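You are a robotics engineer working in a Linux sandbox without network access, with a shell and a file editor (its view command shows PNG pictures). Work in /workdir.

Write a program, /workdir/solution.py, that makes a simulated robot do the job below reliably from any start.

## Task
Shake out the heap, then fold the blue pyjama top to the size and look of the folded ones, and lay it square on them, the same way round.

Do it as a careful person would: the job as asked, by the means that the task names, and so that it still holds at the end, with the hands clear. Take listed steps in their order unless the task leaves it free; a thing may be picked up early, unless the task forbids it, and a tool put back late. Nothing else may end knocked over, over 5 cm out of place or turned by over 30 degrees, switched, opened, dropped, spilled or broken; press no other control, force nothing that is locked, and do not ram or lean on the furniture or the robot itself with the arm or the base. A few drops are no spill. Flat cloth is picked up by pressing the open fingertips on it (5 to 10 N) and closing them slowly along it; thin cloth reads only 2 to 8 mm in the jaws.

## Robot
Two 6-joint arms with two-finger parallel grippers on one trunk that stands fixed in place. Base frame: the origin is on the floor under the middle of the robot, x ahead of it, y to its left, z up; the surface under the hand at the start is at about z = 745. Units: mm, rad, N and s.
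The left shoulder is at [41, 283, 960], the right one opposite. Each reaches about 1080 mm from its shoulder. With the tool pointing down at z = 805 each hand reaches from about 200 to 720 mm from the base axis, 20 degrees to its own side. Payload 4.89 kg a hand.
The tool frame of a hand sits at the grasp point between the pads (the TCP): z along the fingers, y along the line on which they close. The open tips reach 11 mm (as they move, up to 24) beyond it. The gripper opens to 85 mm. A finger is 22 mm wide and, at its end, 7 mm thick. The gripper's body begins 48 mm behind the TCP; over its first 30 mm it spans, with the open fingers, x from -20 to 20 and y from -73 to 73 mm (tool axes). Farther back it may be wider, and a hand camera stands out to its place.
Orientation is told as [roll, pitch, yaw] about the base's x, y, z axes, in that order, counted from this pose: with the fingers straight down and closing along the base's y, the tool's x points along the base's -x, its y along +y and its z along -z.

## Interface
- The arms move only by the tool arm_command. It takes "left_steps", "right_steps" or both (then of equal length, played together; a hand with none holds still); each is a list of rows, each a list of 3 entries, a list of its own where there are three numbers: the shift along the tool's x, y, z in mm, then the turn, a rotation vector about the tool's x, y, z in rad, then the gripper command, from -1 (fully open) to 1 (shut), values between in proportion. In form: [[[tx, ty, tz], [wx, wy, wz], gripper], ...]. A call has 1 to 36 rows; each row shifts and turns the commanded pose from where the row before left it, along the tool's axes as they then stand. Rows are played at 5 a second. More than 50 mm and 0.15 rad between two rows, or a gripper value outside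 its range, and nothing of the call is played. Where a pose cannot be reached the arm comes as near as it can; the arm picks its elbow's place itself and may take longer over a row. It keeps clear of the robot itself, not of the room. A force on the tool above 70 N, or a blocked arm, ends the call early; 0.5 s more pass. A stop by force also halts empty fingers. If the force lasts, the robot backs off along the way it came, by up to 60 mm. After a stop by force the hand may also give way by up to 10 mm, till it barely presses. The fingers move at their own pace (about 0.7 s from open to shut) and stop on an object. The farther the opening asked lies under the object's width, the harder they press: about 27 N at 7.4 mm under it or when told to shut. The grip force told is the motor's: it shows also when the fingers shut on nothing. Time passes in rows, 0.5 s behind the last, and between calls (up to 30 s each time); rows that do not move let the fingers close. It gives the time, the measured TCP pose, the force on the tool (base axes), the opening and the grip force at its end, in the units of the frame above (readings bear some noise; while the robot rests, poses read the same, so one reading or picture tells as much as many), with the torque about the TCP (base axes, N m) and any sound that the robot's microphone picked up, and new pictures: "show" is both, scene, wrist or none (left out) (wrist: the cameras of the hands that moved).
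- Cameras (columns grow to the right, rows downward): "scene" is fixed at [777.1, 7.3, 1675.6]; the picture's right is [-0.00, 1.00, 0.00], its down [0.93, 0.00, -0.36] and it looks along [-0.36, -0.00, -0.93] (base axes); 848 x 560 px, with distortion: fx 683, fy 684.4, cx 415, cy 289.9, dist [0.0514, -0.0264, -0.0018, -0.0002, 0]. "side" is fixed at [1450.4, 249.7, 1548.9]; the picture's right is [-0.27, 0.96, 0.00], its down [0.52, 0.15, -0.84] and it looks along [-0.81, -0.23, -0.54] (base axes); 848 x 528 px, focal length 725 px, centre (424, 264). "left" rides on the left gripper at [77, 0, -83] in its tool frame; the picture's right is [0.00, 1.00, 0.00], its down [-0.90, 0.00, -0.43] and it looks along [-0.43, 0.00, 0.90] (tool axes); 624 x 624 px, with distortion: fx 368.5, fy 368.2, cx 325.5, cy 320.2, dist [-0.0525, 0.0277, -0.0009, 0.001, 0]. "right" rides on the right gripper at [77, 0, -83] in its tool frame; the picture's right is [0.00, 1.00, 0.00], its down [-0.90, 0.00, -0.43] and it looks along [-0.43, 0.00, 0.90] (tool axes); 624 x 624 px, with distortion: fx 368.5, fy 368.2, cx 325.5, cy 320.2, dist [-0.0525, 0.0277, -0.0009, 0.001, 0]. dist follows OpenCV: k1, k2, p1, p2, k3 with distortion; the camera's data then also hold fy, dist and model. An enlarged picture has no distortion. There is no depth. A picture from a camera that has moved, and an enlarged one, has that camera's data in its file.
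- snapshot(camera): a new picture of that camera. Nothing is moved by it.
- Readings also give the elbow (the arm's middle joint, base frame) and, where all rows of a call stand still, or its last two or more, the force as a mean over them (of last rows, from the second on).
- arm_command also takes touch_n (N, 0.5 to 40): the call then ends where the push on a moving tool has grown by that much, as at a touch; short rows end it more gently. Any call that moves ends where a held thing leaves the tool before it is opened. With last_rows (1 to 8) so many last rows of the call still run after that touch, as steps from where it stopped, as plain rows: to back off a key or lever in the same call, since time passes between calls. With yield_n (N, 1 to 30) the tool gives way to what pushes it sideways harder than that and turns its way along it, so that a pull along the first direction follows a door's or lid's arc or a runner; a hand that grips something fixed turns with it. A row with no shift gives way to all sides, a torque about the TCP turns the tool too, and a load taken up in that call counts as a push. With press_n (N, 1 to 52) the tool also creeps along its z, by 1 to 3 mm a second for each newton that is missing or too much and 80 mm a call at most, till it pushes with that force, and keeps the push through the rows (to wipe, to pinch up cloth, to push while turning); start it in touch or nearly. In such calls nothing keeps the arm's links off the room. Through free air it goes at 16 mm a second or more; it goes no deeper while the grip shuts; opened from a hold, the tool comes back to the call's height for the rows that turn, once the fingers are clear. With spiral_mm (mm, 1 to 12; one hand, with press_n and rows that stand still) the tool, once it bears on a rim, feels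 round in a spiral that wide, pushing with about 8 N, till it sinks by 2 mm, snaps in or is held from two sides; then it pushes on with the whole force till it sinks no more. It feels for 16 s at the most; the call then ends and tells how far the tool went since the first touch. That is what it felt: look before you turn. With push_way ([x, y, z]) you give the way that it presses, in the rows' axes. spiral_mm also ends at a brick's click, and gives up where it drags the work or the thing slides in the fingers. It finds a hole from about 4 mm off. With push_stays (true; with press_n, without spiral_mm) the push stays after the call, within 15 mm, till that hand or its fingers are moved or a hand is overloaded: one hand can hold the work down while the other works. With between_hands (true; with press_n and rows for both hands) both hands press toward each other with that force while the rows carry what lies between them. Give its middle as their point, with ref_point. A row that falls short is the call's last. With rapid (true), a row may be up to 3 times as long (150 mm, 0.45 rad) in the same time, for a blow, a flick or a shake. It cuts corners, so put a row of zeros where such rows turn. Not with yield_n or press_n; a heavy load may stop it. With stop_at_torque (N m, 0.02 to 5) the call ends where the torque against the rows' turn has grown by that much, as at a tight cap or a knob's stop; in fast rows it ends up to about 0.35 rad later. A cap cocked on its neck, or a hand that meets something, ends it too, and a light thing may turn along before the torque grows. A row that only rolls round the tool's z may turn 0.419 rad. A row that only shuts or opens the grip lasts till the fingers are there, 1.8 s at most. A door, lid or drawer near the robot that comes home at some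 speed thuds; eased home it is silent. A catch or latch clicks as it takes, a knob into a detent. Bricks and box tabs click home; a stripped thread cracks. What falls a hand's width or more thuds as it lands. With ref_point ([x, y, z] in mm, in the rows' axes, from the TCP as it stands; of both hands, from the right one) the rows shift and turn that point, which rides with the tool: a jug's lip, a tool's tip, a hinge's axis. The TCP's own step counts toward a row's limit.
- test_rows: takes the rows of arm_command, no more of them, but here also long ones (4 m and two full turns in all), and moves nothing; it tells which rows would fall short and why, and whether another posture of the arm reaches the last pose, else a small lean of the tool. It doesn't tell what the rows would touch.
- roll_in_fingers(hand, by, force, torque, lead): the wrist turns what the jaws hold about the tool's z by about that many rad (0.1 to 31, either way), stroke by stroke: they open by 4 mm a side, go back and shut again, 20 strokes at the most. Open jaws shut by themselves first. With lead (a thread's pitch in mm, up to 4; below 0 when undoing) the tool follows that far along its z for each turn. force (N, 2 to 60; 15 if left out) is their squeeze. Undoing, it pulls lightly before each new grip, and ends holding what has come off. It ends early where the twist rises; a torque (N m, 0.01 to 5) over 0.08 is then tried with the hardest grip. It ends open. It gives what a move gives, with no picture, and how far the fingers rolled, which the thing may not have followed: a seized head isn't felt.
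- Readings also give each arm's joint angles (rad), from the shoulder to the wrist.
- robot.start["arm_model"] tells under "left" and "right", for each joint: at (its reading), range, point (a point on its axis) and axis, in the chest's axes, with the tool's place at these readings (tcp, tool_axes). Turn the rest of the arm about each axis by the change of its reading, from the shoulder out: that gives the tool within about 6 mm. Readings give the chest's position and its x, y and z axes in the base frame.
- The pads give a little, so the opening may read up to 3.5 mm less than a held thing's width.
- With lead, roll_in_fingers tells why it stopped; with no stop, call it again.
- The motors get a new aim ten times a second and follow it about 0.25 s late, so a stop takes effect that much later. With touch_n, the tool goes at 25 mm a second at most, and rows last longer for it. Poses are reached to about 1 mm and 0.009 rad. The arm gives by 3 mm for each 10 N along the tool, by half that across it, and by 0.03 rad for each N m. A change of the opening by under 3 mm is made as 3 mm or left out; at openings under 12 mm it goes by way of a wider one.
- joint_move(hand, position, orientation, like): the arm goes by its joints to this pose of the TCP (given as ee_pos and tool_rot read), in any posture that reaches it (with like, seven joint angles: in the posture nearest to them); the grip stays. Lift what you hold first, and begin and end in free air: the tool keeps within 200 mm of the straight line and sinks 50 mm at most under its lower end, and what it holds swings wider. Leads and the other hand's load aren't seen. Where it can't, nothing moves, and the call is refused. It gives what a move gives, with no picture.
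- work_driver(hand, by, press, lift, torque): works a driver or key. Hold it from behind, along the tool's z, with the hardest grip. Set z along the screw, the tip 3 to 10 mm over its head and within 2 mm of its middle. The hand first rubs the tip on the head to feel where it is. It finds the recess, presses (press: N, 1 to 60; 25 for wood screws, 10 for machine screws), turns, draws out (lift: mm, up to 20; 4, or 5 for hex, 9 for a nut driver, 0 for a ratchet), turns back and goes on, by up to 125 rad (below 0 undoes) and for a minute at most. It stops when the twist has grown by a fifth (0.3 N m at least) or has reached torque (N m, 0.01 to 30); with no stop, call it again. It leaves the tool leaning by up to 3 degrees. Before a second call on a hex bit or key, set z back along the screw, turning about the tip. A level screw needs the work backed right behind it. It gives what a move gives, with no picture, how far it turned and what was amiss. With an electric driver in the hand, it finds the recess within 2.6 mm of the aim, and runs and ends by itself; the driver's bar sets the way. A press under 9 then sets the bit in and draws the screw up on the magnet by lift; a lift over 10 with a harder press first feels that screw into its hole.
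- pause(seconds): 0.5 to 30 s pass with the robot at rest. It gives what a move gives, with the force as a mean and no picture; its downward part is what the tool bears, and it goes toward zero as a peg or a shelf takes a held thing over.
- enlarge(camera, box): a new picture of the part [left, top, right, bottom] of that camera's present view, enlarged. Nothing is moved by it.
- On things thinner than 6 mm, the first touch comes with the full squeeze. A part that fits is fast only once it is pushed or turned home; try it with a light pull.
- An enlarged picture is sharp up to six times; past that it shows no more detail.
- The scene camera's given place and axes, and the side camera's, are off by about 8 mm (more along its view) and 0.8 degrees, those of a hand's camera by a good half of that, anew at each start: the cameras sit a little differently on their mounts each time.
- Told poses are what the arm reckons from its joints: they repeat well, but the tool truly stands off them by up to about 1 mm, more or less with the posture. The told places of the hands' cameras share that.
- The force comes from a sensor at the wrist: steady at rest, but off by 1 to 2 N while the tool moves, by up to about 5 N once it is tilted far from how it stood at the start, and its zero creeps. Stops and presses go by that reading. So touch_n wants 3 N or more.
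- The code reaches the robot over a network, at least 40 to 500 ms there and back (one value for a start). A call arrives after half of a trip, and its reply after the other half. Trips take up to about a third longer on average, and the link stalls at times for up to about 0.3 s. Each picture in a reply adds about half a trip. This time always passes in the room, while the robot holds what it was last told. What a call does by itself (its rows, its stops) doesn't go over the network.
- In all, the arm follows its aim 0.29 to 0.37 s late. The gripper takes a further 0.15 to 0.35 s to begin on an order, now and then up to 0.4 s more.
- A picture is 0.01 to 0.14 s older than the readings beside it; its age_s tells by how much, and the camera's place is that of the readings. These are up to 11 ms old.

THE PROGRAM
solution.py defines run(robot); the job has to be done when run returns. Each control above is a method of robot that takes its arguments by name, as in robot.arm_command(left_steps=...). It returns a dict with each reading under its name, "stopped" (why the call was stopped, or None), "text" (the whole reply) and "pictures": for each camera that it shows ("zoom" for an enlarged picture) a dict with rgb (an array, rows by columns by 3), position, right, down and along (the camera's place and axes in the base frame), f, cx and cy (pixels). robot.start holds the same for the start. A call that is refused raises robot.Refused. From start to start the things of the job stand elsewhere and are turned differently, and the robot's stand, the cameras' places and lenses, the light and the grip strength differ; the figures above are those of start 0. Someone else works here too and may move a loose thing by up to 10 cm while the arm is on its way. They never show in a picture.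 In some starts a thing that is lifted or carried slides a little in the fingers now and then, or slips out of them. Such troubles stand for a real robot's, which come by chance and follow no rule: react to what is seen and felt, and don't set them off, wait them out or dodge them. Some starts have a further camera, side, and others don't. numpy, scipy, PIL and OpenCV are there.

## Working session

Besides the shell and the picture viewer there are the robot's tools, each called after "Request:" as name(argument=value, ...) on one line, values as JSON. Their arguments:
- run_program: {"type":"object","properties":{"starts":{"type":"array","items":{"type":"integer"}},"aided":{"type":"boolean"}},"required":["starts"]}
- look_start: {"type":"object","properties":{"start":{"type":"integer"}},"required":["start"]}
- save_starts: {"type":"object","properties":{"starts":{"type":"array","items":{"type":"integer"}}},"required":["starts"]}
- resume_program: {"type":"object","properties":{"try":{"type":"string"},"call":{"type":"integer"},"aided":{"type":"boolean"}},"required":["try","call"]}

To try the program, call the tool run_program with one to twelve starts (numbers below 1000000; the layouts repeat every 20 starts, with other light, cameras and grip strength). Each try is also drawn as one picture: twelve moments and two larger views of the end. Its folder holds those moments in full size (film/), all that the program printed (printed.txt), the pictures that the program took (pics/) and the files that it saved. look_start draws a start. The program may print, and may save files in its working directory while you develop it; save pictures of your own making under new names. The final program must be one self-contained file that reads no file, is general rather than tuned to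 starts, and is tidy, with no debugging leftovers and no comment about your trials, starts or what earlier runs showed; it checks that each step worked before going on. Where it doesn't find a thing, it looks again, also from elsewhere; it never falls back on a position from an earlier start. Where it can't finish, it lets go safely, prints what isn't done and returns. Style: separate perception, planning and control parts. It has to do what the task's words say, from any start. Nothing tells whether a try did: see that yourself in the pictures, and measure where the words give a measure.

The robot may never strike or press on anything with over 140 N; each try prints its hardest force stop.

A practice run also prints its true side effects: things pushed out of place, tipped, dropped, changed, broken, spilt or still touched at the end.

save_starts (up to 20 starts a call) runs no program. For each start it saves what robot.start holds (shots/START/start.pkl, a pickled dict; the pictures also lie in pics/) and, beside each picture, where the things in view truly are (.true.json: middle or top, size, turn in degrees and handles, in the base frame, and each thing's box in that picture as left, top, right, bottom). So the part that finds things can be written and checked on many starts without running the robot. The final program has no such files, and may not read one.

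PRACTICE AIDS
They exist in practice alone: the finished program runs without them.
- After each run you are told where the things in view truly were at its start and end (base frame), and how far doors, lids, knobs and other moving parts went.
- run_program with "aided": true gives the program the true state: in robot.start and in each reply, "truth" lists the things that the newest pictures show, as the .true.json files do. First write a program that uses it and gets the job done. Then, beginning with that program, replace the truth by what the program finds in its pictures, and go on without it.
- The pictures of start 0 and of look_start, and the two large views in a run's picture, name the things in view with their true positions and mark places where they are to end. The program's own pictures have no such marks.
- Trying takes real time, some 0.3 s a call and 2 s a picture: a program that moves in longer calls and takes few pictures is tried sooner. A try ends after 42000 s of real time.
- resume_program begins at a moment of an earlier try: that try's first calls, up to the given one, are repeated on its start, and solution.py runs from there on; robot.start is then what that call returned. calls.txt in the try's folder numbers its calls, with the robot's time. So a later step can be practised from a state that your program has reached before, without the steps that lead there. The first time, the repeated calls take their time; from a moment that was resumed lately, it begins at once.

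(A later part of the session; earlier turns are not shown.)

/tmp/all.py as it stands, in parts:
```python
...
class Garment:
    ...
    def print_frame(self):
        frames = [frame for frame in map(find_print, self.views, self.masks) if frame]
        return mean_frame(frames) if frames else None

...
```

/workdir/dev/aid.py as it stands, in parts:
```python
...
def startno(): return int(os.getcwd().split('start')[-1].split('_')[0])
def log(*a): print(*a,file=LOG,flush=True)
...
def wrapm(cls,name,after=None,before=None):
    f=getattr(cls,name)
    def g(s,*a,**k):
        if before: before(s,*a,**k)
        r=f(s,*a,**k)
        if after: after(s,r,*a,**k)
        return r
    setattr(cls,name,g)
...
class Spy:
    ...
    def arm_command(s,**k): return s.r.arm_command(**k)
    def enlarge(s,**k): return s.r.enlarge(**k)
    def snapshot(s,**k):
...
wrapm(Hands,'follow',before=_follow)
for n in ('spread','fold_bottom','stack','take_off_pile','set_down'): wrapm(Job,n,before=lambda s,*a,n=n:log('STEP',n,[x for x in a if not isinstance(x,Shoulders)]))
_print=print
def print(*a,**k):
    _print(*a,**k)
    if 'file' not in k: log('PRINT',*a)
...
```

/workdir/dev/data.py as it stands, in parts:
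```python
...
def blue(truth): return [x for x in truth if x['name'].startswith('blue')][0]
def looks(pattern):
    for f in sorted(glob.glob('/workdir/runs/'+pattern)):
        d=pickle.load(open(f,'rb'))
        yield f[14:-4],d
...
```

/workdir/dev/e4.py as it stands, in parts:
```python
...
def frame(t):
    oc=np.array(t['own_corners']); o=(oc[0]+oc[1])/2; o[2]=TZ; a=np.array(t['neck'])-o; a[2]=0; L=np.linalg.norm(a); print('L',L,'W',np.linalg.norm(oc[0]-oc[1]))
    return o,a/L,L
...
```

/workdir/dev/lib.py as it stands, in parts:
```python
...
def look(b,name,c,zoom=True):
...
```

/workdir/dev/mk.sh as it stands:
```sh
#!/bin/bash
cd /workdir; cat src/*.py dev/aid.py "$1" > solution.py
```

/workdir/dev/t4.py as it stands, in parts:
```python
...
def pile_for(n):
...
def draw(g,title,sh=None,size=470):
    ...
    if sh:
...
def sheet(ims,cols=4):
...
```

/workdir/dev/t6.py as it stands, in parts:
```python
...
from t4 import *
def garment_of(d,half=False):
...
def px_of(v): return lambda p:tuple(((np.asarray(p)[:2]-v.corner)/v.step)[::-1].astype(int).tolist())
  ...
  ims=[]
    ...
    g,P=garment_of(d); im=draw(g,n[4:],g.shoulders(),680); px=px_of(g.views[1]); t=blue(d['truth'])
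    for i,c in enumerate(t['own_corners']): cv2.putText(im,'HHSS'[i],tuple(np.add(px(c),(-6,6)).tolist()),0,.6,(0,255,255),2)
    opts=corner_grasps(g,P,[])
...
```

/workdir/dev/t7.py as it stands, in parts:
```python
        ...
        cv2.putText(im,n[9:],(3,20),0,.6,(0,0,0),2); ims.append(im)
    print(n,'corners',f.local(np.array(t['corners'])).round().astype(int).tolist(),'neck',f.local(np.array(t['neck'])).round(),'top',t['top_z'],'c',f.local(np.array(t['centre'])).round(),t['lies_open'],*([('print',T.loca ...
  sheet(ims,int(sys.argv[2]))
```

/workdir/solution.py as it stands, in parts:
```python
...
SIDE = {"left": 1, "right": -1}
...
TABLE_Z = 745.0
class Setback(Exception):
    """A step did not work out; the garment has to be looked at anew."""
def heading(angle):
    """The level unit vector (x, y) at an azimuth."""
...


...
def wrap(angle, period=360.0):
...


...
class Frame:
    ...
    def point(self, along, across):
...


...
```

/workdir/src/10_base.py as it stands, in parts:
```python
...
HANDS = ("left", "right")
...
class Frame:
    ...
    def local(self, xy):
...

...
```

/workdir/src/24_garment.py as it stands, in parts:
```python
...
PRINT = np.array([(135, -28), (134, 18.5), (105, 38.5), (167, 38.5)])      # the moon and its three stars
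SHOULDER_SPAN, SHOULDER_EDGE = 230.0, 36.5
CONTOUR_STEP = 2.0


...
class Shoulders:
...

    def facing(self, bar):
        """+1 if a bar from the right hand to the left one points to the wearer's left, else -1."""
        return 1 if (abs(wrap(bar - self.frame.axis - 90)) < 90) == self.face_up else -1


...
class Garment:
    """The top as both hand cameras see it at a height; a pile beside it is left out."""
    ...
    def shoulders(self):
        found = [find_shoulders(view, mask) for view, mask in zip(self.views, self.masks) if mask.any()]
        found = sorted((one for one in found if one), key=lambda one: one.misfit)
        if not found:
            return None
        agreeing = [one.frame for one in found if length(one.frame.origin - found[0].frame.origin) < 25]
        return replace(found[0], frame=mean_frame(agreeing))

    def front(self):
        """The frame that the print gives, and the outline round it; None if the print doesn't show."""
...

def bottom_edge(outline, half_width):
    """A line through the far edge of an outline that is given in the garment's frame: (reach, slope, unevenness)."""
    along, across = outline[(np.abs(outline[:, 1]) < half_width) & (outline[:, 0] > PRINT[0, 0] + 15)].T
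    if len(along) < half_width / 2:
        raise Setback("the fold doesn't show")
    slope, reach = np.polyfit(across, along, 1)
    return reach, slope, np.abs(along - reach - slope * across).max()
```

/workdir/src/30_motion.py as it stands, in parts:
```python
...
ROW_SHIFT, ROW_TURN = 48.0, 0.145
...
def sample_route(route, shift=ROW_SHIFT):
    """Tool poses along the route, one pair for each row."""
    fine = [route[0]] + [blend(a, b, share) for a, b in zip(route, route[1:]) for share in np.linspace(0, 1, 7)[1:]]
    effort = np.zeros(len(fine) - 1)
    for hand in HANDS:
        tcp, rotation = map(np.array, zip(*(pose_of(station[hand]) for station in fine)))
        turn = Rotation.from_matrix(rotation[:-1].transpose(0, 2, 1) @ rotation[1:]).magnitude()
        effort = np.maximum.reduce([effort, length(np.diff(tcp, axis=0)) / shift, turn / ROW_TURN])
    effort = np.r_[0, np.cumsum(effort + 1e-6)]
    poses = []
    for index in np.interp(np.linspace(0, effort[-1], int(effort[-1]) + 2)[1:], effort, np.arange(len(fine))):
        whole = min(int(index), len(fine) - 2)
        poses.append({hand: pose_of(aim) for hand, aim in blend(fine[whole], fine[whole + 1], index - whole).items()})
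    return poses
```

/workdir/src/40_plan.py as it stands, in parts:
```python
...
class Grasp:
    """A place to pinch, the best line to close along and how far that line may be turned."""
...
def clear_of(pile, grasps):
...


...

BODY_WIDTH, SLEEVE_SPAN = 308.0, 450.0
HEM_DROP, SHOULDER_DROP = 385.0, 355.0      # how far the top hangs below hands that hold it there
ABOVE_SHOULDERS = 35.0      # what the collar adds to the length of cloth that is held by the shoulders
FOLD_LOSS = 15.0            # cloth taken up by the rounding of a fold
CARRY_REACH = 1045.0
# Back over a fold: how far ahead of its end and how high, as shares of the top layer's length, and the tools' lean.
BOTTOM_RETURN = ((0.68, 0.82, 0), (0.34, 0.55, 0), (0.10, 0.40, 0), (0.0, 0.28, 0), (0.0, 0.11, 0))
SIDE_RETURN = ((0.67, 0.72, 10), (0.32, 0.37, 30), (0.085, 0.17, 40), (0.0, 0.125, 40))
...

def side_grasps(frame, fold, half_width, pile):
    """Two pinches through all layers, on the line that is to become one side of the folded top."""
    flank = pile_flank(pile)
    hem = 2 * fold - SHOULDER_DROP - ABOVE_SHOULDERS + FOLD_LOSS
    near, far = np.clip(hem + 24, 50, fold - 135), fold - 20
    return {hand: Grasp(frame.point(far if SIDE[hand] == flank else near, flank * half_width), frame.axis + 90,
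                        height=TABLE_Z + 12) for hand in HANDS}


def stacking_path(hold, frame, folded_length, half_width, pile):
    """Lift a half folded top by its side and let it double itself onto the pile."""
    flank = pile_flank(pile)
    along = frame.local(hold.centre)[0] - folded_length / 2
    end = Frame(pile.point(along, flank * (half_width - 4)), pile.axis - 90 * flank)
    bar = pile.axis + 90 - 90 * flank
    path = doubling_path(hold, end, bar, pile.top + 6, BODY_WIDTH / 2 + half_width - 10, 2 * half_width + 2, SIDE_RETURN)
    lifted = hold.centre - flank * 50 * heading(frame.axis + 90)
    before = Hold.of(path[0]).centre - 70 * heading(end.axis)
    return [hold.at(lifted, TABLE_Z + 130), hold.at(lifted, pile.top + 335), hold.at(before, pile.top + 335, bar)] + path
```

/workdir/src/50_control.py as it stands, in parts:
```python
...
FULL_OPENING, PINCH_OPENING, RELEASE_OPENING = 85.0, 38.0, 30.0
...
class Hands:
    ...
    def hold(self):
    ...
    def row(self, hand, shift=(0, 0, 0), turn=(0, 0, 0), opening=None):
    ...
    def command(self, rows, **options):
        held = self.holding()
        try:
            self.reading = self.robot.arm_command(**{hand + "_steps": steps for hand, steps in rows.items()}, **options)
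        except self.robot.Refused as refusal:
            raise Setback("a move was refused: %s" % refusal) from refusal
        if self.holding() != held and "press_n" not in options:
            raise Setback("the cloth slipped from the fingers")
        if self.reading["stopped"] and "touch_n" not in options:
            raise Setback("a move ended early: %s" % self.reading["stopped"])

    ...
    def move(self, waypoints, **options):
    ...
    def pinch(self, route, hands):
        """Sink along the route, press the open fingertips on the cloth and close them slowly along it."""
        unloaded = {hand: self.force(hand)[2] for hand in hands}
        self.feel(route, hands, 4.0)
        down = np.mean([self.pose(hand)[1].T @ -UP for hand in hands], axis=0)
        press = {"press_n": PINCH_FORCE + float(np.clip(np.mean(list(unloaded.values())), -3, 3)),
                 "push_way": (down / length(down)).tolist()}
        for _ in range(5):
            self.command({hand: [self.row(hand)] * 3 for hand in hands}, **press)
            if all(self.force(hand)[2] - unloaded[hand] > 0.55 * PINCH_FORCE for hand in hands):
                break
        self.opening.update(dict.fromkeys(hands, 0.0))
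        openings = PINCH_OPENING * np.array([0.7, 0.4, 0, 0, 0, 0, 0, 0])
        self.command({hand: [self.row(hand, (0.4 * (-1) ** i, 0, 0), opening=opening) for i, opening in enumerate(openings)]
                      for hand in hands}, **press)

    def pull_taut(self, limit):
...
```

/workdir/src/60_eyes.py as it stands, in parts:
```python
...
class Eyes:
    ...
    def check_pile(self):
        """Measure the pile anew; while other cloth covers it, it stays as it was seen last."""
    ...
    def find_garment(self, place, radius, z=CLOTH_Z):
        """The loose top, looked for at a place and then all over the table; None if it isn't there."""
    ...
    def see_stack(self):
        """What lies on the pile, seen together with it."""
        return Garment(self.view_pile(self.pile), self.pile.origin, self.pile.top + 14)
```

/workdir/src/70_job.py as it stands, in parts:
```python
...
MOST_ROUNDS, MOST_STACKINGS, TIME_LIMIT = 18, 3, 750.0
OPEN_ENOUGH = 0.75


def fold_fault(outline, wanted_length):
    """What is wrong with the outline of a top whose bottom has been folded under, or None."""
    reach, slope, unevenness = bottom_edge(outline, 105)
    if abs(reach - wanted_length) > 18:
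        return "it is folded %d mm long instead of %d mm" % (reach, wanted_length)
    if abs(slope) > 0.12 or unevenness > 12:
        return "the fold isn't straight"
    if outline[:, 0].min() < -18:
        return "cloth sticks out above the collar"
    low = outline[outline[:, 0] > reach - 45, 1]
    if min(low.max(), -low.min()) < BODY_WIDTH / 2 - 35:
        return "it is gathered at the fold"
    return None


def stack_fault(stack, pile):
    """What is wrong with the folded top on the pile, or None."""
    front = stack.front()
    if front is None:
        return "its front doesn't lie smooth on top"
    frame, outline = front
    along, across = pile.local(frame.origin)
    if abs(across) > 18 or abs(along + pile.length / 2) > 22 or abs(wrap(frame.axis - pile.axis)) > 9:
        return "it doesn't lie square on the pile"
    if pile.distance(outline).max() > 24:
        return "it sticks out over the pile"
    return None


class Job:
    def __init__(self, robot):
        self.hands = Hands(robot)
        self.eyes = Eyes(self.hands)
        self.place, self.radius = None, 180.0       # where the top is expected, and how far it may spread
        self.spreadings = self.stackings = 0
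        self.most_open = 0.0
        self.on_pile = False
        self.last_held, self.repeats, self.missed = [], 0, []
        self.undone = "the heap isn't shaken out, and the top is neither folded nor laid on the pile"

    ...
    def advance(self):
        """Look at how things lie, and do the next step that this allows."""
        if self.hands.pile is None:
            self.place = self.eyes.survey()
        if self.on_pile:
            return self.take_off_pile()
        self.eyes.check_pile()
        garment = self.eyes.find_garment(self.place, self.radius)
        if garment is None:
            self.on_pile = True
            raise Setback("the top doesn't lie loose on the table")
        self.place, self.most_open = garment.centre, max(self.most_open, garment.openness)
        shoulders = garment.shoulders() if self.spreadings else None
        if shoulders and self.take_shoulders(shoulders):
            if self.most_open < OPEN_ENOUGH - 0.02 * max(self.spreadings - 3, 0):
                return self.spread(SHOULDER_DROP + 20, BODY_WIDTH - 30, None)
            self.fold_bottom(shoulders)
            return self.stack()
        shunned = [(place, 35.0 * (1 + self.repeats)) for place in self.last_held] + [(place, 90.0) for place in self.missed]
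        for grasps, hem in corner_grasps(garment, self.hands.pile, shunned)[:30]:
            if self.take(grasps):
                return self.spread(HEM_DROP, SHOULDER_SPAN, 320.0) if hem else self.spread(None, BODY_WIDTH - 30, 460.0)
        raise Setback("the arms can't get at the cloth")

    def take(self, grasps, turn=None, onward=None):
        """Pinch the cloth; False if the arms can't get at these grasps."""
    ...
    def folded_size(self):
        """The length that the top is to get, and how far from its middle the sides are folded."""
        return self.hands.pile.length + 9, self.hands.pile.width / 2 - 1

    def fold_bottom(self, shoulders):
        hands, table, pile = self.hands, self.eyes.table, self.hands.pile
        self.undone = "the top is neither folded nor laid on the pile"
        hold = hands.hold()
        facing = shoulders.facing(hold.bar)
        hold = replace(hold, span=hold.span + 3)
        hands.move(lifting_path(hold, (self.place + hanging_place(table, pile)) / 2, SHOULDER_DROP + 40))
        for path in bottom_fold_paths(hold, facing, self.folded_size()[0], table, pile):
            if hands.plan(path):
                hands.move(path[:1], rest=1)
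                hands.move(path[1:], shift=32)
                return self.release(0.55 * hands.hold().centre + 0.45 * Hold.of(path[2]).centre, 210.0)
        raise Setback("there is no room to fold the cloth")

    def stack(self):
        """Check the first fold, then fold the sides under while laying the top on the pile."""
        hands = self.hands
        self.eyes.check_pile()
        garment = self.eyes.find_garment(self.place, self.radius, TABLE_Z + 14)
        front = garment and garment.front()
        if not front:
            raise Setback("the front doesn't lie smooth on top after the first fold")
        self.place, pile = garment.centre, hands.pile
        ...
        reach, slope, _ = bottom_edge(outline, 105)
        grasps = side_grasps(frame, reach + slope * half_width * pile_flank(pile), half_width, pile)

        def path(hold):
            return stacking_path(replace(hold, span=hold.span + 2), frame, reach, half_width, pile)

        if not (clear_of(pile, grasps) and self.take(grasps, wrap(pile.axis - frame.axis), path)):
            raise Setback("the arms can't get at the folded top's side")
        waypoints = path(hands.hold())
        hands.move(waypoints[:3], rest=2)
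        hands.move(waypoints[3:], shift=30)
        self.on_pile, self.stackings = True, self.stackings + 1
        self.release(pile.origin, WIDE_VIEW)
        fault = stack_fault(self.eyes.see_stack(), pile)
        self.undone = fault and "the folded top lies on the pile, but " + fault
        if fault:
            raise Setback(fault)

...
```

View /tmp/m.png

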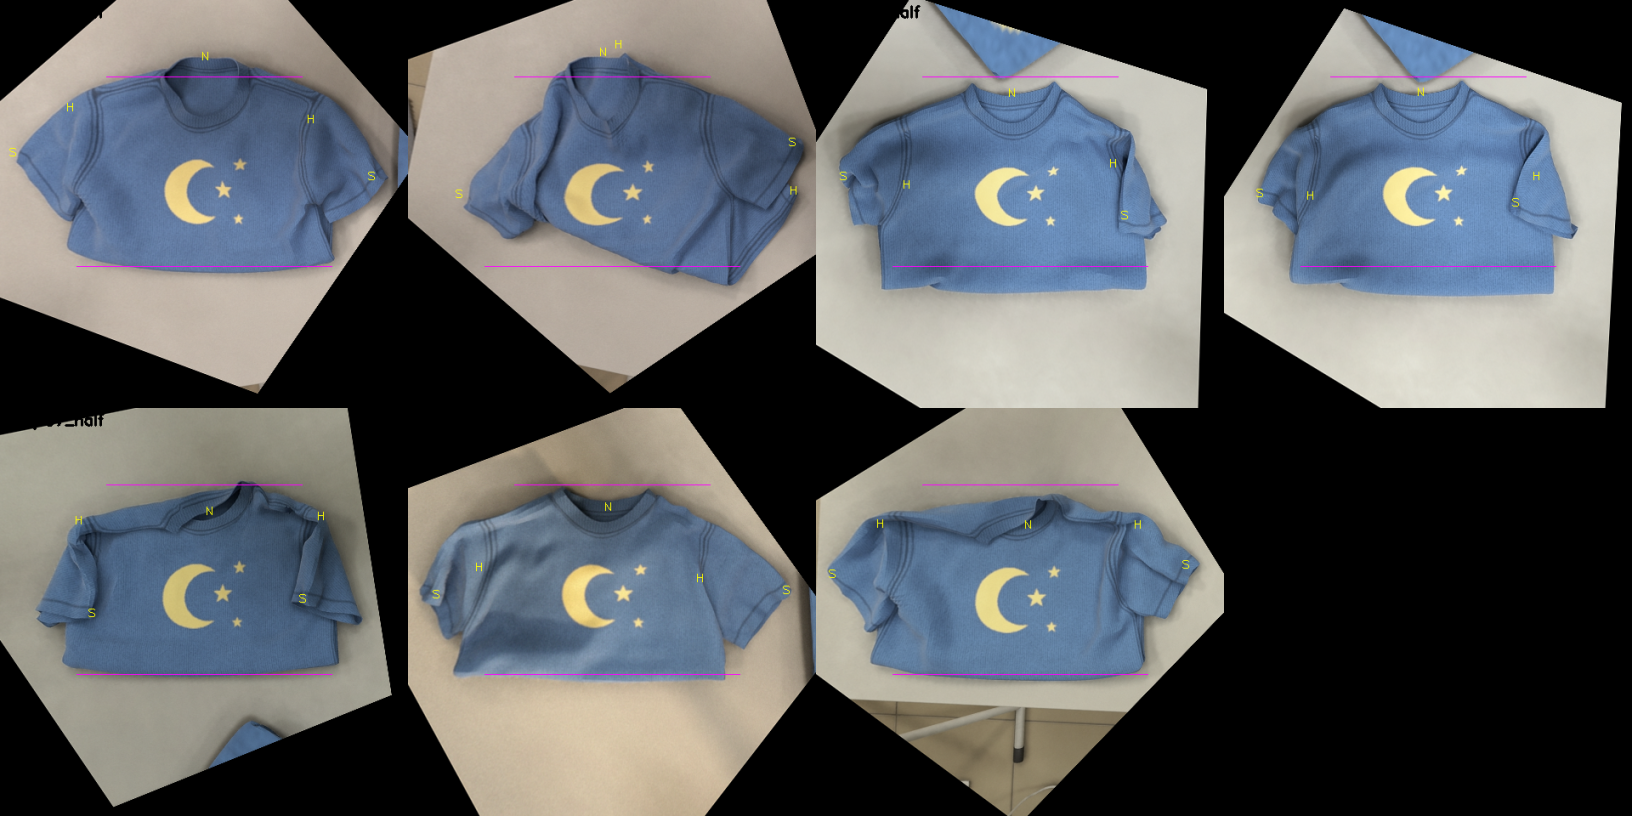

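```bash
cd /workdir; sed -n 14,40p runs/011_start107/calls.txt | cut -c1-260; ls runs/011_start107 runs/009_start10; grep -h -E ' (1|2|3|4|5|6) press' runs/00[5-9]_start*/log.txt | wc -l; ls runs/008_start* | head -30
```

```text
14 14.7 s snapshot
15 14.9 s snapshot
16 15.1 s enlarge
17 15.3 s enlarge
18 18.0 s arm_command
19 18.1 s snapshot
20 18.3 s snapshot
21 18.6 s enlarge
22 18.8 s enlarge
23 21.6 s arm_command
24 24.6 s arm_command
25 25.9 s arm_command
26 27.3 s arm_command
27 35.2 s arm_command
28 38.3 s arm_command
29 43.4 s arm_command
30 46.0 s arm_command
31 50.7 s arm_command
32 52.2 s arm_command
33 53.8 s arm_command
34 56.9 s arm_command
35 57.0 s snapshot
36 57.2 s snapshot
37 57.4 s enlarge
38 57.6 s enlarge
39 59.8 s arm_command
40 59.9 s snapshot
runs/009_start10:
a_sleeves.pkl
b_hem.pkl
c_hang.pkl
calls.txt
d_half.pkl
e_hang.pkl
f_turn.pkl
film
film.png
g_down.pkl
h_end.pkl
hang320.pkl
hang440.pkl
log.txt
pics
printed.txt
solution.py

runs/011_start107:
01_survey.pkl
02_pile.pkl
03_look.pkl
04_look.pkl
05_look.pkl
06_look.pkl
07_look.pkl
08_half.pkl
09_stack.pkl
calls.txt
film
film.png
log.txt
pics
printed.txt
solution.py
78
cal.pkl
calls.txt
film
film.png
pics
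printed.txt
solution.py
```

```bash
cd /workdir; python3 - <<'E'
import glob,re
for f in sorted(glob.glob('runs/00[3-9]_start*/log.txt')):
    prev=None; out=[]
    for l in open(f):
        m=re.match(r'\s+t ([\d.]+) (\d+) (\d+) (.*)',l)
        if not m: continue
        t,rt,n,rest=float(m[1]),int(m[2]),int(m[3]),m[4]
        w=re.findall(r'w([\d.]+) f([\d.]+)',rest)
        if prev and prev[2] and w and float(prev[2][0][0])>11 and float(w[0][0])<10: out.append('%d%s %.1fs/%d %s'%(n,'p' if 'press' in rest else '',t-prev[0],rt-prev[1],' '.join('%s/%s'%x for x in w)))
        prev=t,rt,w
    print(f[5:-8],' | '.join(out)[:330])
E
```

```text
009_start0 2p 2.9s/157 3.6/27.0 4.0/16.0 | 2 5.9s/346 5.2/3.7 | 2 1.5s/61 3.6/26.7 | 2p 5.9s/225 4.0/8.2 3.2/7.7 | 2 5.9s/200 4.0/7.1 4.0/3.5 | 2 2.1s/58 3.2/26.5 2.8/26.1 | 2p 2.9s/70 3.6/26.9 3.6/26.5 | 2p 5.9s/276 3.6/27.2 6.0/14.2 | 2 2.0s/119 5.6/20.8
009_start10 2p 5.9s/354 3.1/27.5 3.8/10.0 | 2 5.9s/365 4.5/6.0 | 2 5.9s/251 4.5/5.1 | 2p 5.9s/218 3.5/8.4 3.8/27.7 | 2 5.9s/173 4.5/3.1 | 2 5.8s/257 3.8/4.4 | 2p 1.7s/42 3.1/27.7 2.8/27.9 | 2p 3.2s/146 3.8/28.4 6.6/15.6 | 2 5.9s/246 6.6/10.3 | 2 5.9s/283 6.6/12.7
009_start16 2p 5.9s/348 3.1/33.6 3.6/13.3 | 2 6.0s/345 4.4/3.2 | 2 6.0s/257 3.9/5.1 | 2p 6.0s/228 3.1/12.2 3.6/21.9 | 2 1.6s/61 2.9/33.9
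009_start2 2p 6.1s/327 5.2/7.0 3.1/44.8 | 2 2.2s/136 3.1/44.9 | 2p 6.0s/167 3.6/10.5 3.1/44.7 | 2 1.6s/67 2.4/44.6 | 2p 1.8s/62 2.9/44.8 2.4/44.3 | 2p 3.4s/170 3.1/45.0 7.2/30.1
009_start7 2p 5.9s/355 4.0/8.2 3.6/25.5 | 2 5.9s/367 4.0/7.9 | 2 5.9s/345 5.0/2.6 | 2p 6.0s/234 4.0/26.0 3.3/4.9 | 2 2.1s/105 2.0/25.6 | 2p 2.0s/84 2.3/25.8 3.3/25.6 | 2p 5.9s/276 4.0/8.8 6.3/14.2 | 2 6.0s/214 3.6/10.6 6.3/18.9 | 2 6.0s/234 4.3/2.9 6.3/12.6
009_start8 2p 1.7s/129 3.2/38.3 3.6/38.1 | 2p 6.0s/224 5.2/5.0 4.8/25.5 | 2 2.0s/62 3.2/37.4 | 2p 2.8s/90 3.6/37.9 3.2/37.9 | 2p 6.0s/319 2.8/11.2 6.0/23.7 | 2 2.2s/93 2.0/38.0
```

```bash
cd /workdir; cat > dev/t8.py <<'E'
"rows of looks per run, with the grasps that were taken"
import sys,re; sys.path.insert(0,'dev')
from t6 import *
rows=[]; N=int(sys.argv[2]); size=int(sys.argv[3])
for k in sys.argv[4:]:
    run=f'{sys.argv[1]}_start{k}'; L=open(f'runs/{run}/log.txt').read().split('\n'); ims=[]
    for n,d in looks(run+'/*look.pkl'):
        t=blue(d['truth'])
        if t['lies_open']<0.25 and not os.environ.get('HEAP'): continue
        g,P=garment_of(d); im=draw(g,'',g.shoulders(),680); px=px_of(g.views[1])
        for i,c in enumerate(t['own_corners']+[t['neck']]): cv2.putText(im,'HHSSN'[i],tuple(np.add(px(c),(-8,8)).tolist()),0,.9,(0,255,255),2)
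        i=[j for j,l in enumerate(L) if l.startswith(n.split('/')[1])][0]; tk=[l for l in L[i:i+4] if l.startswith('TAKE')]
        if tk: p=[px(np.array(x[0],float)) for x in eval(tk[0][5:]).values()]; cv2.line(im,p[0],p[-1],(0,128,255),3)
        im=im[50:630,50:630].copy(); cv2.putText(im,f"{k}/{n.split('/')[1][:2]} {g.openness:.2f}",(3,570),0,1,(0,0,0),5); cv2.putText(im,f"{k}/{n.split('/')[1][:2]} {g.openness:.2f}",(3,570),0,1,(255,255,255),2)
        ims.append(cv2.resize(im,(size,size),interpolation=cv2.INTER_AREA))
    rows+=ims
sheet(rows,N)
E
python3 dev/t8.py 011 5 340 101 102 103 104 106 107 109 110 111
```

```text
(no output)
```

View /tmp/m.png

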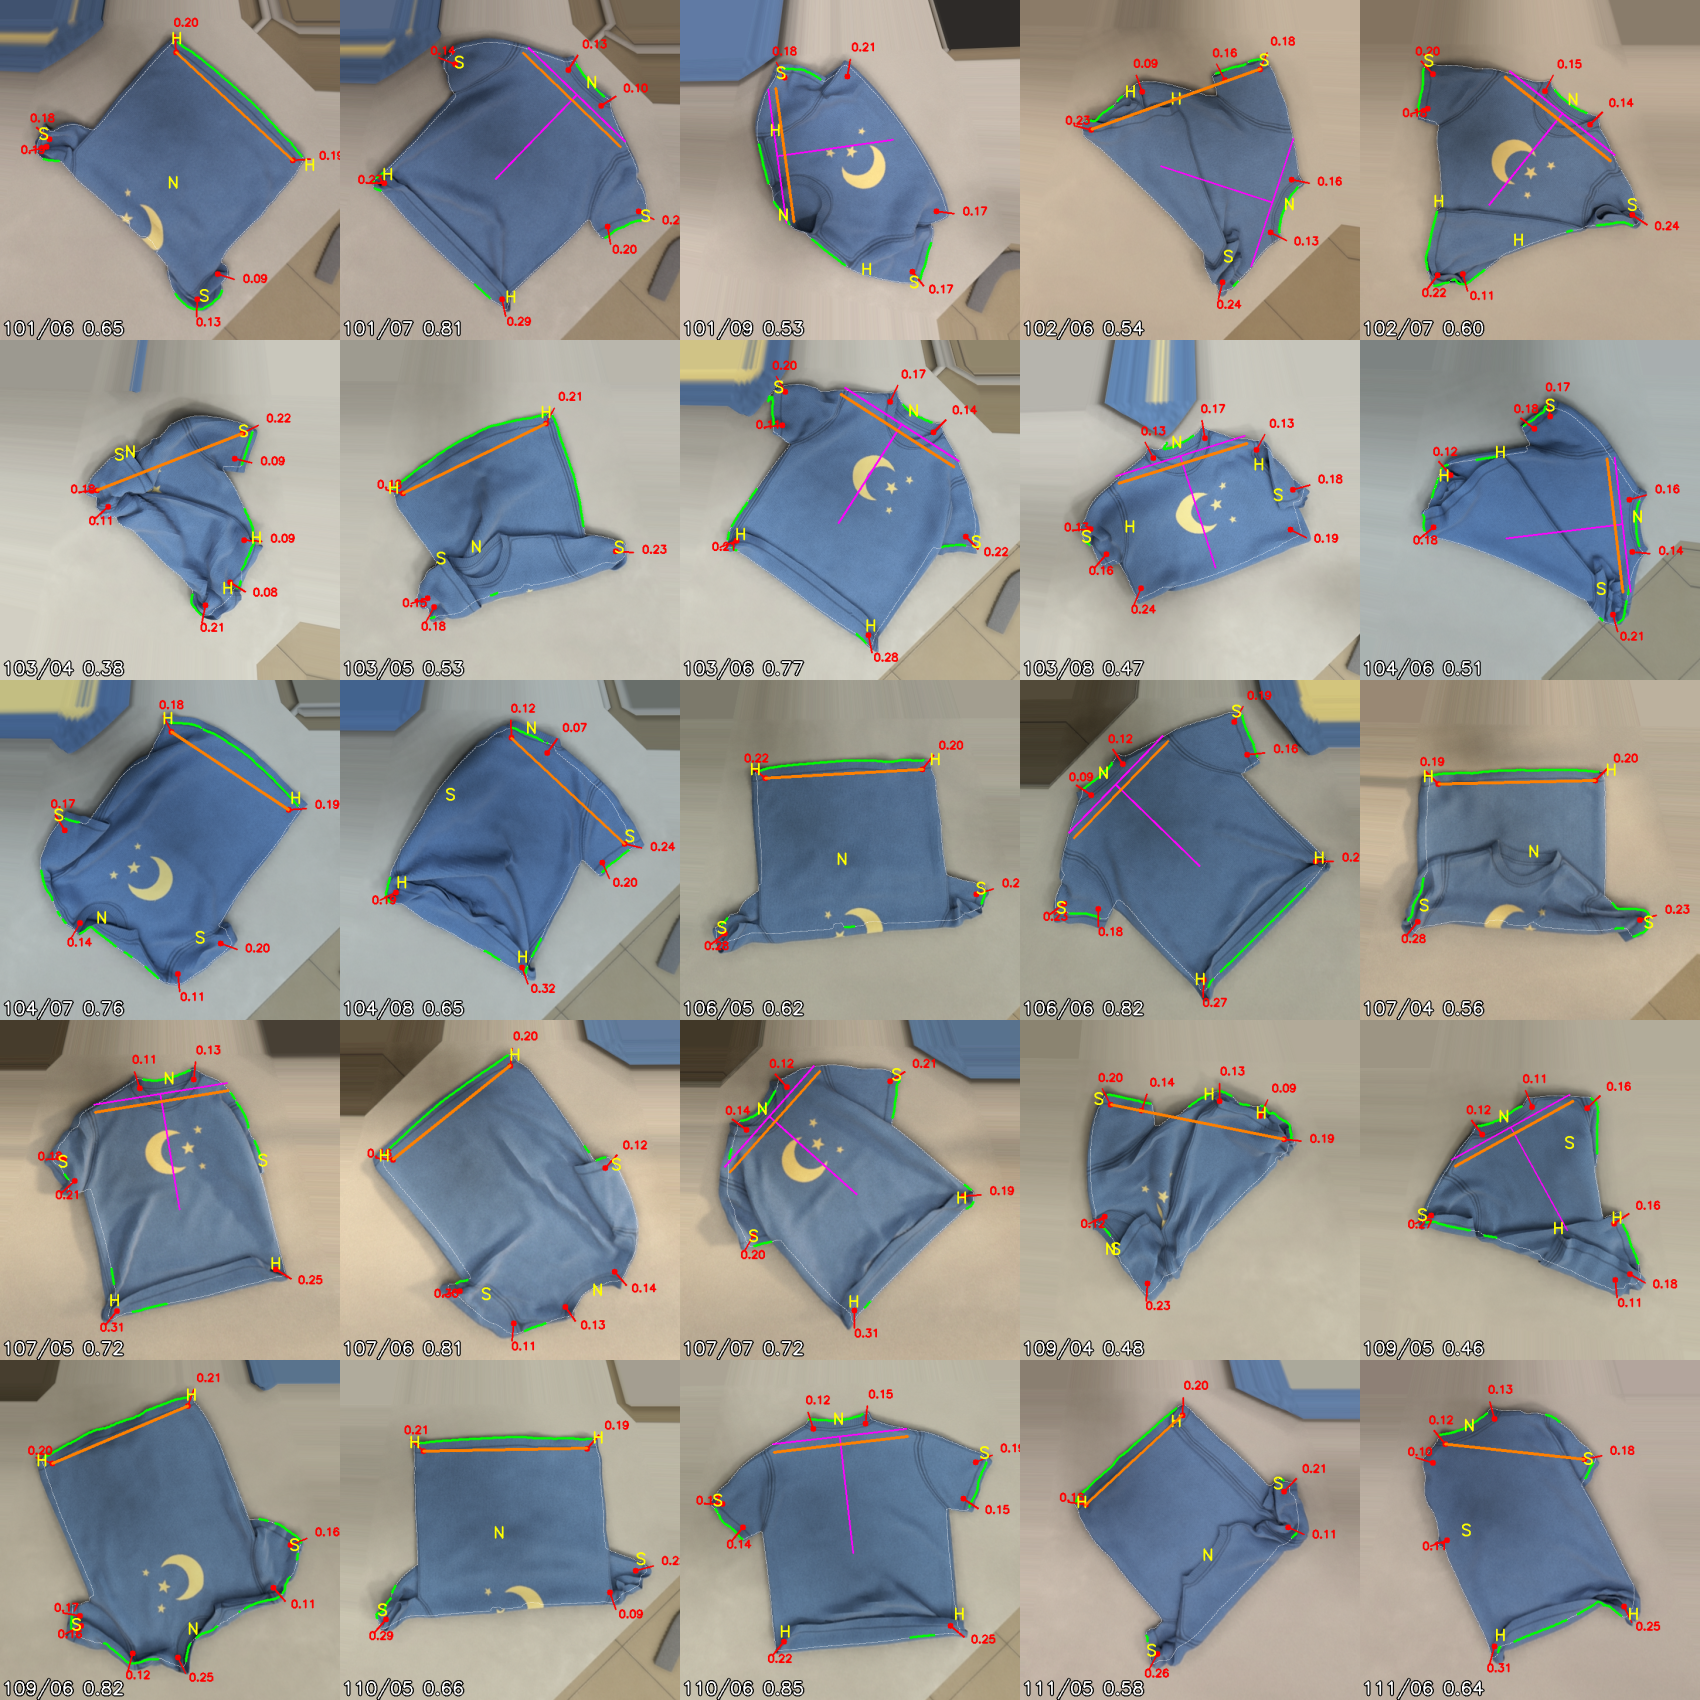

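```bash
cd /workdir; cat > dev/t9.py <<'E'
"numbers of the half folds in the print's frame"
import sys,re; sys.path.insert(0,'dev')
from t6 import *
for pat in sys.argv[1:]:
  for n,d in looks(pat):
    t=blue(d['truth']); P=pile_for(n)
    g=Garment([d['zoom'][h] for h in HANDS] if isinstance(d['zoom'],dict) else d['zoom'],np.array(t['centre'][:2]),759,P); fr=g.front()
    if not fr: print(n,'no print'); continue
    f=fr[0]; o=f.local(fr[1]); r=bottom_edge(o,105); I=lambda x:np.round(x).astype(int).tolist()
    top=lambda a,b:o[(o[:,1]>a)&(o[:,1]<b),0].min()
    print(n[:-5],'axis',round(f.axis),'fold %.0f %.2f %.0f'%r,'top',I([top(-100,-80),top(-65,-35),top(-10,10),top(35,65),top(80,100)]),'H',I(f.local(np.array(t['own_corners'][:2]))),'S',I(f.local(np.array(t['own_corners'][2:]))),'N',I(f.local(np.array(t['neck']))),t['top_z'])
E
python3 dev/t9.py '009_*/d_half.pkl' '011_*/*half.pkl'; grep -n -B2 -A25 'fold place' dev/e6.py | cut -c1-220 | head -70
```

```text
009_start0/d axis 46 fold 233 -0.07 6 top [29, 20, 32, 22, 34] H [[68, -165], [96, 86]] S [[133, 152], [101, -143]] N [28, -2] 781.0
009_start10/d axis 44 fold 231 -0.03 1 top [22, 4, 15, 0, 20] H [[74, -147], [82, 145]] S [[104, 214], [106, -161]] N [12, 1] 793.0
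009_start2/d axis 53 fold 219 -0.03 2 top [23, 4, 14, 2, 21] H [[103, -148], [91, 77]] S [[150, 120], [132, -113]] N [16, 3] 787.0
009_start7/d axis 60 fold 236 -0.14 1 top [27, 15, 42, 21, 31] H [[97, -178], [79, 86]] S [[123, 204], [114, -193]] N [36, -1] 791.0
009_start8/d axis 29 fold 221 -0.01 6 top [27, 13, 22, 13, 26] H [[96, -149], [73, 90]] S [[156, 125], [135, -143]] N [27, -3] 793.0
011_start101/08 axis 126 fold 228 0.02 5 top [1, -13, -21, -16, 1] H [[35, -158], [49, 125]] S [[116, 197], [88, -225]] N [-25, 1] 782.0
011_start101/10 axis 147 fold 202 0.36 13 top [30, -19, -21, -7, 8] H [[-39, 7], [133, 213]] S [[76, 212], [137, -180]] N [-30, -11] 791.0
011_start103/07 axis 20 fold 248 -0.01 7 top [21, 14, 15, 4, 36] H [[125, -134], [101, 109]] S [[162, 123], [116, -208]] N [18, -9] 783.0
011_start103/09 axis 21 fold 251 0.02 9 top [21, 8, 16, 2, 28] H [[139, -139], [116, 127]] S [[147, 103], [136, -198]] N [17, -9] 782.0
011_start106/07 axis 160 fold 228 -0.02 5 top [31, 24, 16, 3, 18] H [[41, -148], [36, 137]] S [[133, 116], [150, -132]] N [30, 6] 786.0
011_start107/08 axis 56 fold 234 0.01 4 top [22, 10, 26, 12, 30] H [[96, -157], [109, 103]] S [[123, 205], [128, -207]] N [25, -5] 778.0
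011_start110/07 axis 137 fold 228 0.02 6 top [27, 22, 17, 12, 28] H [[44, -165], [46, 138]] S [[93, 195], [104, -221]] N [46, 9] 798.0
39-    take(H,g,lift); hold=Hold.of(H.aims()); hold.span+=3; H.move(lift(hold))
40-    places=bottom_fold_places(hold,tl,table,pile); paths=[doubling_path(hold,p,w,w+90,TABLE_Z,drop,tl,12 if wipe else 20,15 if wipe else 40) for p,w in places]
41:    route=first_route(H,paths); fin=Hold.of(route[-1]); d=fin.bar-90; log('fold place',fin.centre,d)
42-    H.follow(route[:2],rest=1); snap(H,'c_hang'); H.follow(route[1:],shift=32); let_go(H,slide=-45*heading(d) if wipe else None)
43-    t=look(H,'d_half',fin.centre+heading(d)*80)
44-    s=np.arange(300,60,-1.); o=fin.centre; b=blue_along(H,o+heading(d+90)*side*88+heading(d)*s[:,None]); far=s[np.argmax(b)] if b.any() else tl
45-    log('fold at',far,'wanted',tl,'neck',(np.array(t['neck'][:2])-o)@heading(d),'hem',(np.array(t['own_corners'])[:2,:2]-o)@heading(d)); far=np.clip(far,150,230)
46-    hem=2*far-drop+FOLD_LOSS; a0=np.clip(hem+24,15,far-135); a1=far-20
47-    def plan_drape(hold):
48-        way=pile.axis-side*90; mid=(a0+a1)/2-(far-SHOULDER_DROP)/2
49-        end=pile.point(mid,side*84); body=BODY_WIDTH/2+88-10
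50-        p=doubling_path(hold,end,way,pile.axis,pile.top,body,172,14 if wipe else 22,15 if wipe else 40)
51-        if low: p[3:6]=[hold.at(end+x*heading(way),pile.top+z,pile.axis,l*heading(way)) for x,z,l in((115,125,10),(55,65,30),(15,30,40))]
52-        st=Hold.of(p[0]).centre
53-        return [hold.at(hold.centre-side*50*heading(d+90),TABLE_Z+130),hold.at(hold.centre-side*50*heading(d+90),pile.top+335),hold.at(st-70*heading(way),pile.top+335,pile.axis)]+p
54-    g={h:Grasp(o+heading(d+90)*side*88+heading(d)*x,d+90,0,TABLE_Z+12) for h,x in(('left',a1),('right',a0))}
55-    try: take(H,g,plan_drape)
56-    except Setback as e:
57-        if 'get at' not in str(e): raise
58-        side=-side; log('other side'); g={h:Grasp(o+heading(d+90)*side*88+heading(d)*x,d+90,0,TABLE_Z+12) for h,x in(('left',a1),('right',a0))}; take(H,g,plan_drape)
59-    hold=Hold.of(H.aims()); hold.span+=2; p=plan_drape(hold)
60-    H.move(p[:3],rest=1); snap(H,'e_hang'); H.move(p[3:6],shift=32); snap(H,'f_turn'); H.move(p[6:],shift=30); snap(H,'g_down')
61-    let_go(H,slide=45*heading(pile.axis+side*90) if wipe else None)
62-    t=look(H,'h_end',pile.centre); print('end',pile.local(np.array(t['corners'])).round().tolist(),t['top_z'])
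```

```bash
cd /workdir; cp -r src old/src_011; python3 - <<'E'
def sub(path,*pairs):
    s=open(path).read()
    for a,b in pairs:
        assert s.count(a)==1,(path,a,s.count(a)); s=s.replace(a,b)
    open(path,'w').write(s)
sub('src/50_control.py',
('''        self.opening.update(dict.fromkeys(hands, 0.0))
        openings = PINCH_OPENING * np.array([0.7, 0.4, 0, 0, 0, 0, 0, 0])
        self.command({hand: [self.row(hand, (0.4 * (-1) ** i, 0, 0), opening=opening) for i, opening in enumerate(openings)]
                      for hand in hands}, **press)
''','''        self.opening.update(dict.fromkeys(hands, 0.0))
        self.command({hand: [self.row(hand, opening=PINCH_OPENING / 2), self.row(hand)] for hand in hands}, **press)
'''),
('''        except self.robot.Refused as refusal:
''','''        except self.robot.Refused as refusal:
            self.reading = self.robot.pause(seconds=0.5)
'''))
sub('src/24_garment.py',
('''        found = sorted((one for one in found if one), key=lambda one: one.misfit)
        if not found:
''','''        front = self.front()
        found = sorted((one for one in found if one and (front is None or one.belong_to(front[0]))), key=lambda one: one.misfit)
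        if not found:
'''),
('''    def facing(self, bar):
''','''    def belong_to(self, print_frame):
        along, across = print_frame.local(self.frame.origin)
        return abs(along - SHOULDER_EDGE) < 45 and abs(across) < 35 and abs(wrap(self.frame.axis - print_frame.axis)) < 15

    def facing(self, bar):
'''),
('''def bottom_edge(outline, half_width):
    """A line through the far edge of an outline that is given in the garment's frame: (reach, slope, unevenness)."""
    along, across = outline[(np.abs(outline[:, 1]) < half_width) & (outline[:, 0] > PRINT[0, 0] + 15)].T
    if len(along) < half_width / 2:
        raise Setback("the fold doesn't show")
    slope, reach = np.polyfit(across, along, 1)
    return reach, slope, np.abs(along - reach - slope * across).max()
''','''class HalfFolded:
    """The top lying front up with its bottom folded under, measured in the frame of its print."""

    def __init__(self, garment, pinched_in_front):
        front = garment.front()
        if front is None:
            raise Setback("the front doesn't lie smooth on top after the first fold")
        self.frame, self.outline = front[0], front[0].local(front[1])
        along, across = self.outline.T
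        edge = (np.abs(across) < 105) & (along > PRINT[0, 0] + 15)
        if edge.sum() < 50:
            raise Setback("the fold doesn't show")
        self.slope, self.fold = np.polyfit(across[edge], along[edge], 1)
        self.unevenness = np.abs(along - self.fold_at(across))[edge].max()
        # A collar that lies bent over will straighten when the top is lifted again.
        self.collar = min(along[np.abs(across) < 65].min(), 8.0 if pinched_in_front else -18.0)
        self.hem = 2 * self.fold - (384.0 if pinched_in_front else 414.0)

    def fold_at(self, across):
        return self.fold + self.slope * across

    def fault(self, wanted_length):
        along, across = self.outline.T
        low = across[along > self.fold - 45]
        if abs(self.slope) > 0.12 or self.unevenness > 12:
            return "the fold isn't straight"
        if min(low.max(), -low.min()) < BODY_WIDTH / 2 - 35:
            return "the top is gathered at the fold"
        if self.collar < -38 or along.min() < self.collar - 5:
            return "cloth sticks out above the collar"
        if abs(self.fold - self.collar - wanted_length) > 16:
            return "the top is folded %d mm long instead of %d mm" % (self.fold - self.collar, wanted_length)
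        return None
'''),
('''SHOULDER_SPAN, SHOULDER_EDGE = 230.0, 36.5
''','''SHOULDER_SPAN, SHOULDER_EDGE = 230.0, 36.5
BODY_WIDTH, SLEEVE_SPAN = 308.0, 450.0
'''))
sub('src/40_plan.py',
('''BODY_WIDTH, SLEEVE_SPAN = 308.0, 450.0
''',''),
('ABOVE_SHOULDERS = 35.0 ','ABOVE_SHOULDERS = 53.0 '),
('''def side_grasps(frame, fold, half_width, pile):''','''def side_grasps(top, half_width, pile):'''),
('''    hem = 2 * fold - SHOULDER_DROP - ABOVE_SHOULDERS + FOLD_LOSS
    near, far = np.clip(hem + 24, 50, fold - 135), fold - 20
    return {hand: Grasp(frame.point(far if SIDE[hand] == flank else near, flank * half_width), frame.axis + 90,
''','''    far = top.fold_at(flank * half_width) - FAR_INSET
    near = np.clip(top.hem + 30, top.collar + 62, far - 115)
    return {hand: Grasp(top.frame.point(far if SIDE[hand] == flank else near, flank * half_width), top.frame.axis + 90,
'''),
('''CARRY_REACH = 1045.0
''','''CARRY_REACH = 1045.0
FAR_INSET = 20.0
'''),
('def stacking_path(hold, frame, folded_length, half_width, pile):','def stacking_path(hold, top, half_width, pile):'),
('along = frame.local(hold.centre)[0] - folded_length / 2','along = top.frame.local(hold.centre)[0] - (top.collar + top.fold) / 2'),
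('50 * heading(frame.axis + 90)','50 * heading(top.frame.axis + 90)'))
sub('src/60_eyes.py',('self.pile.origin, self.pile.top + 14)','self.pile.origin, self.pile.top + 28)'))
s=open('src/70_job.py').read()
a=s.index('def fold_fault'); b=s.index('def stack_fault'); s=s[:a]+s[b:]
open('src/70_job.py','w').write(s)
sub('src/70_job.py',
('OPEN_ENOUGH = 0.75','OPEN_ENOUGH = 0.77'),
('''            self.fold_bottom(shoulders)
            return self.stack()
''','''            self.fold_bottom(shoulders)
            return self.stack(self.check_fold(shoulders.face_up))
'''),
('''        self.most_open = 0.0
''','''        self.most_open = self.length_trim = 0.0
'''),
('self.hands.pile.length + 9, self.hands.pile.width / 2 - 1','self.hands.pile.length + 10, self.hands.pile.width / 2 - 3'),
('facing, self.folded_size()[0], table','facing, self.folded_size()[0] + self.length_trim, table'),
(s[s.index('    def stack(self):'):s.index('        waypoints = path(hands.hold())')],
'''    def check_fold(self, pinched_in_front):
        """The half folded top, if it is fit to go on with."""
        self.eyes.check_pile()
        garment = self.eyes.find_garment(self.place, self.radius, TABLE_Z + 16)
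        if garment is None:
            raise Setback("the top isn't where it was folded")
        self.place, wanted = garment.centre, self.folded_size()[0]
        top = HalfFolded(garment, pinched_in_front)
        fault = top.fault(wanted)
        if fault:
            self.length_trim = np.clip(self.length_trim + 0.6 * (wanted - top.fold + top.collar), -15, 15)
            raise Setback(fault)
        return top

    def stack(self, top):
        """Fold the sides under while laying the top on the pile."""
        hands, pile, half_width = self.hands, self.hands.pile, self.folded_size()[1]
        grasps = side_grasps(top, half_width, pile)

        def path(hold):
            return stacking_path(replace(hold, span=hold.span + 2), top, half_width, pile)

        if not (clear_of(pile, grasps) and self.take(grasps, wrap(pile.axis - top.frame.axis), path)):
            raise Setback("the arms can't get at the folded top's side")
'''),
('hands.move(waypoints[:3], rest=2)','hands.move(waypoints[:3], shift=38, rest=2)'))
sub('src/30_motion.py',('turn / ROW_TURN])','turn / (ROW_TURN * shift / ROW_SHIFT)])'))
sub('dev/aid.py',('''    def enlarge(s,**k)''','''    def pause(s,**k): return s.r.pause(**k)
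    def enlarge(s,**k)'''),
("for n in ('spread','fold_bottom','stack','take_off_pile','set_down'): wrapm(Job,n,before=lambda s,*a,n=n:log('STEP',n,[x for x in a if not isinstance(x,Shoulders)]))",
"""for n in ('spread','fold_bottom','stack','take_off_pile','set_down'): wrapm(Job,n,before=lambda s,*a,n=n:log('STEP',n,[x for x in a if not isinstance(x,(Shoulders,HalfFolded))]))
wrapm(HalfFolded,'fault',lambda s,r,w:log('HALF fold %.0f collar %.0f hem %.0f slope %.2f uneven %.0f wanted %.0f'%(s.fold,s.collar,s.hem,s.slope,s.unevenness,w),r))"""))
E
cat > dev/p2.py <<'E'
MOST_STACKINGS=1; TIME_LIMIT=190
FAR_INSET=20. if startno()//20%2 else 33.
E
bash dev/mk.sh dev/p2.py; (python3 dev/fake.py /workdir/solution.py 3 1 7 > /tmp/fa.txt &) ; python3 dev/fake.py /workdir/solution.py 26 37 22; cat /tmp/fa.txt; grep HALF /tmp/f_start{3,26}/log.txt
```

```text
    sleeves [ 777. -245.] 15 bar 105;    back [ 726. -314.] 45 bar 135;   !! reach left [877.  27. 895.]
    half [941. -75.] 160 bar 70;Looking again, as the top is folded 248 mm long instead of 221 mm
    packet [892. 208.] -110 bar 70;Looking again, as the fold isn't straight
    sleeves [ 778. -282.] 45 bar 135;    back [ 726. -314.] 45 bar 135;   !! reach left [878.  27. 895.]
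Not done: the top is neither folded nor laid on the pile.
== end 26 198.4 82 cpu 16.6
    sleeves [ 768. -247.] 15 bar 105;    back [ 726. -314.] 45 bar 135;    half [ 921. -115.] 160 bar 70;Looking again, as the fold isn't straight
    packet [872. 148.] -110 bar 70;Looking again, as the fold isn't straight
    sleeves [ 765. -255.] 45 bar 135;    back [ 726. -314.] 45 bar 135;   !! reach left [878.  26. 895.]
Not done: the top is neither folded nor laid on the pile.
== end 37 199.2 82 cpu 12.9
    sleeves [770.  36.] -5 bar 85;    back [ 716. -210.] 15 bar 105;    half [941.  25.] 160 bar 70;Looking again, as the top is folded 249 mm long instead of 221 mm
    packet [832. 148.] -110 bar 70;Looking again, as the fold isn't straight
    sleeves [ 765. -255.] 45 bar 135;    back [ 726. -314.] 45 bar 135;   !! reach left [878.  26. 895.]
Not done: the top is neither folded nor laid on the pile.
== end 22 194.8 82 cpu 12.3
    sleeves [755. 325.] -45 bar 45;    flat [739. 341.] -45 bar 45;    half [779.   5.] 20 bar 110;Looking again, as the arms can't get at the folded top's side
    packet [930. -70.] 110 bar 110;Looking again, as the fold isn't straight
    sleeves [780. 300.] -45 bar 45;    flat [739. 341.] -45 bar 45;Not done: the top is neither folded nor laid on the pile.
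== end 3 191.2 78 cpu 11.2
    sleeves [754. 255.] -25 bar 65;    flat [726. 314.] -45 bar 45;   !! reach right [877. -27. 895.]
    half [764. -45.] 35 bar 125;    packet [ 491. -125.] 36 bar 36;The top lies folded on the pile.
== end 1 128.2 50 cpu 6.6
    sleeves [ 757. -225.] 15 bar 105;    flat [ 726. -314.] 45 bar 135;   !! reach left [877.  28. 895.]
    half [ 798. -238.] 60 bar 150;    packet [517. -71.] 60 bar 60;The top lies folded on the pile.
== end 7 124.0 50 cpu 7.0
/tmp/f_start3/log.txt:HALF fold 232 collar -2 hem 80 slope -0.03 uneven 2 wanted 225 None
/tmp/f_start3/log.txt:HALF fold 218 collar -17 hem 53 slope -0.01 uneven 69 wanted 225 the fold isn't straight
/tmp/f_start26/log.txt:HALF fold 231 collar -18 hem 47 slope -0.04 uneven 10 wanted 222 the top is folded 248 mm long instead of 221 mm
/tmp/f_start26/log.txt:HALF fold 218 collar -17 hem 52 slope -0.01 uneven 69 wanted 223 the fold isn't straight
```

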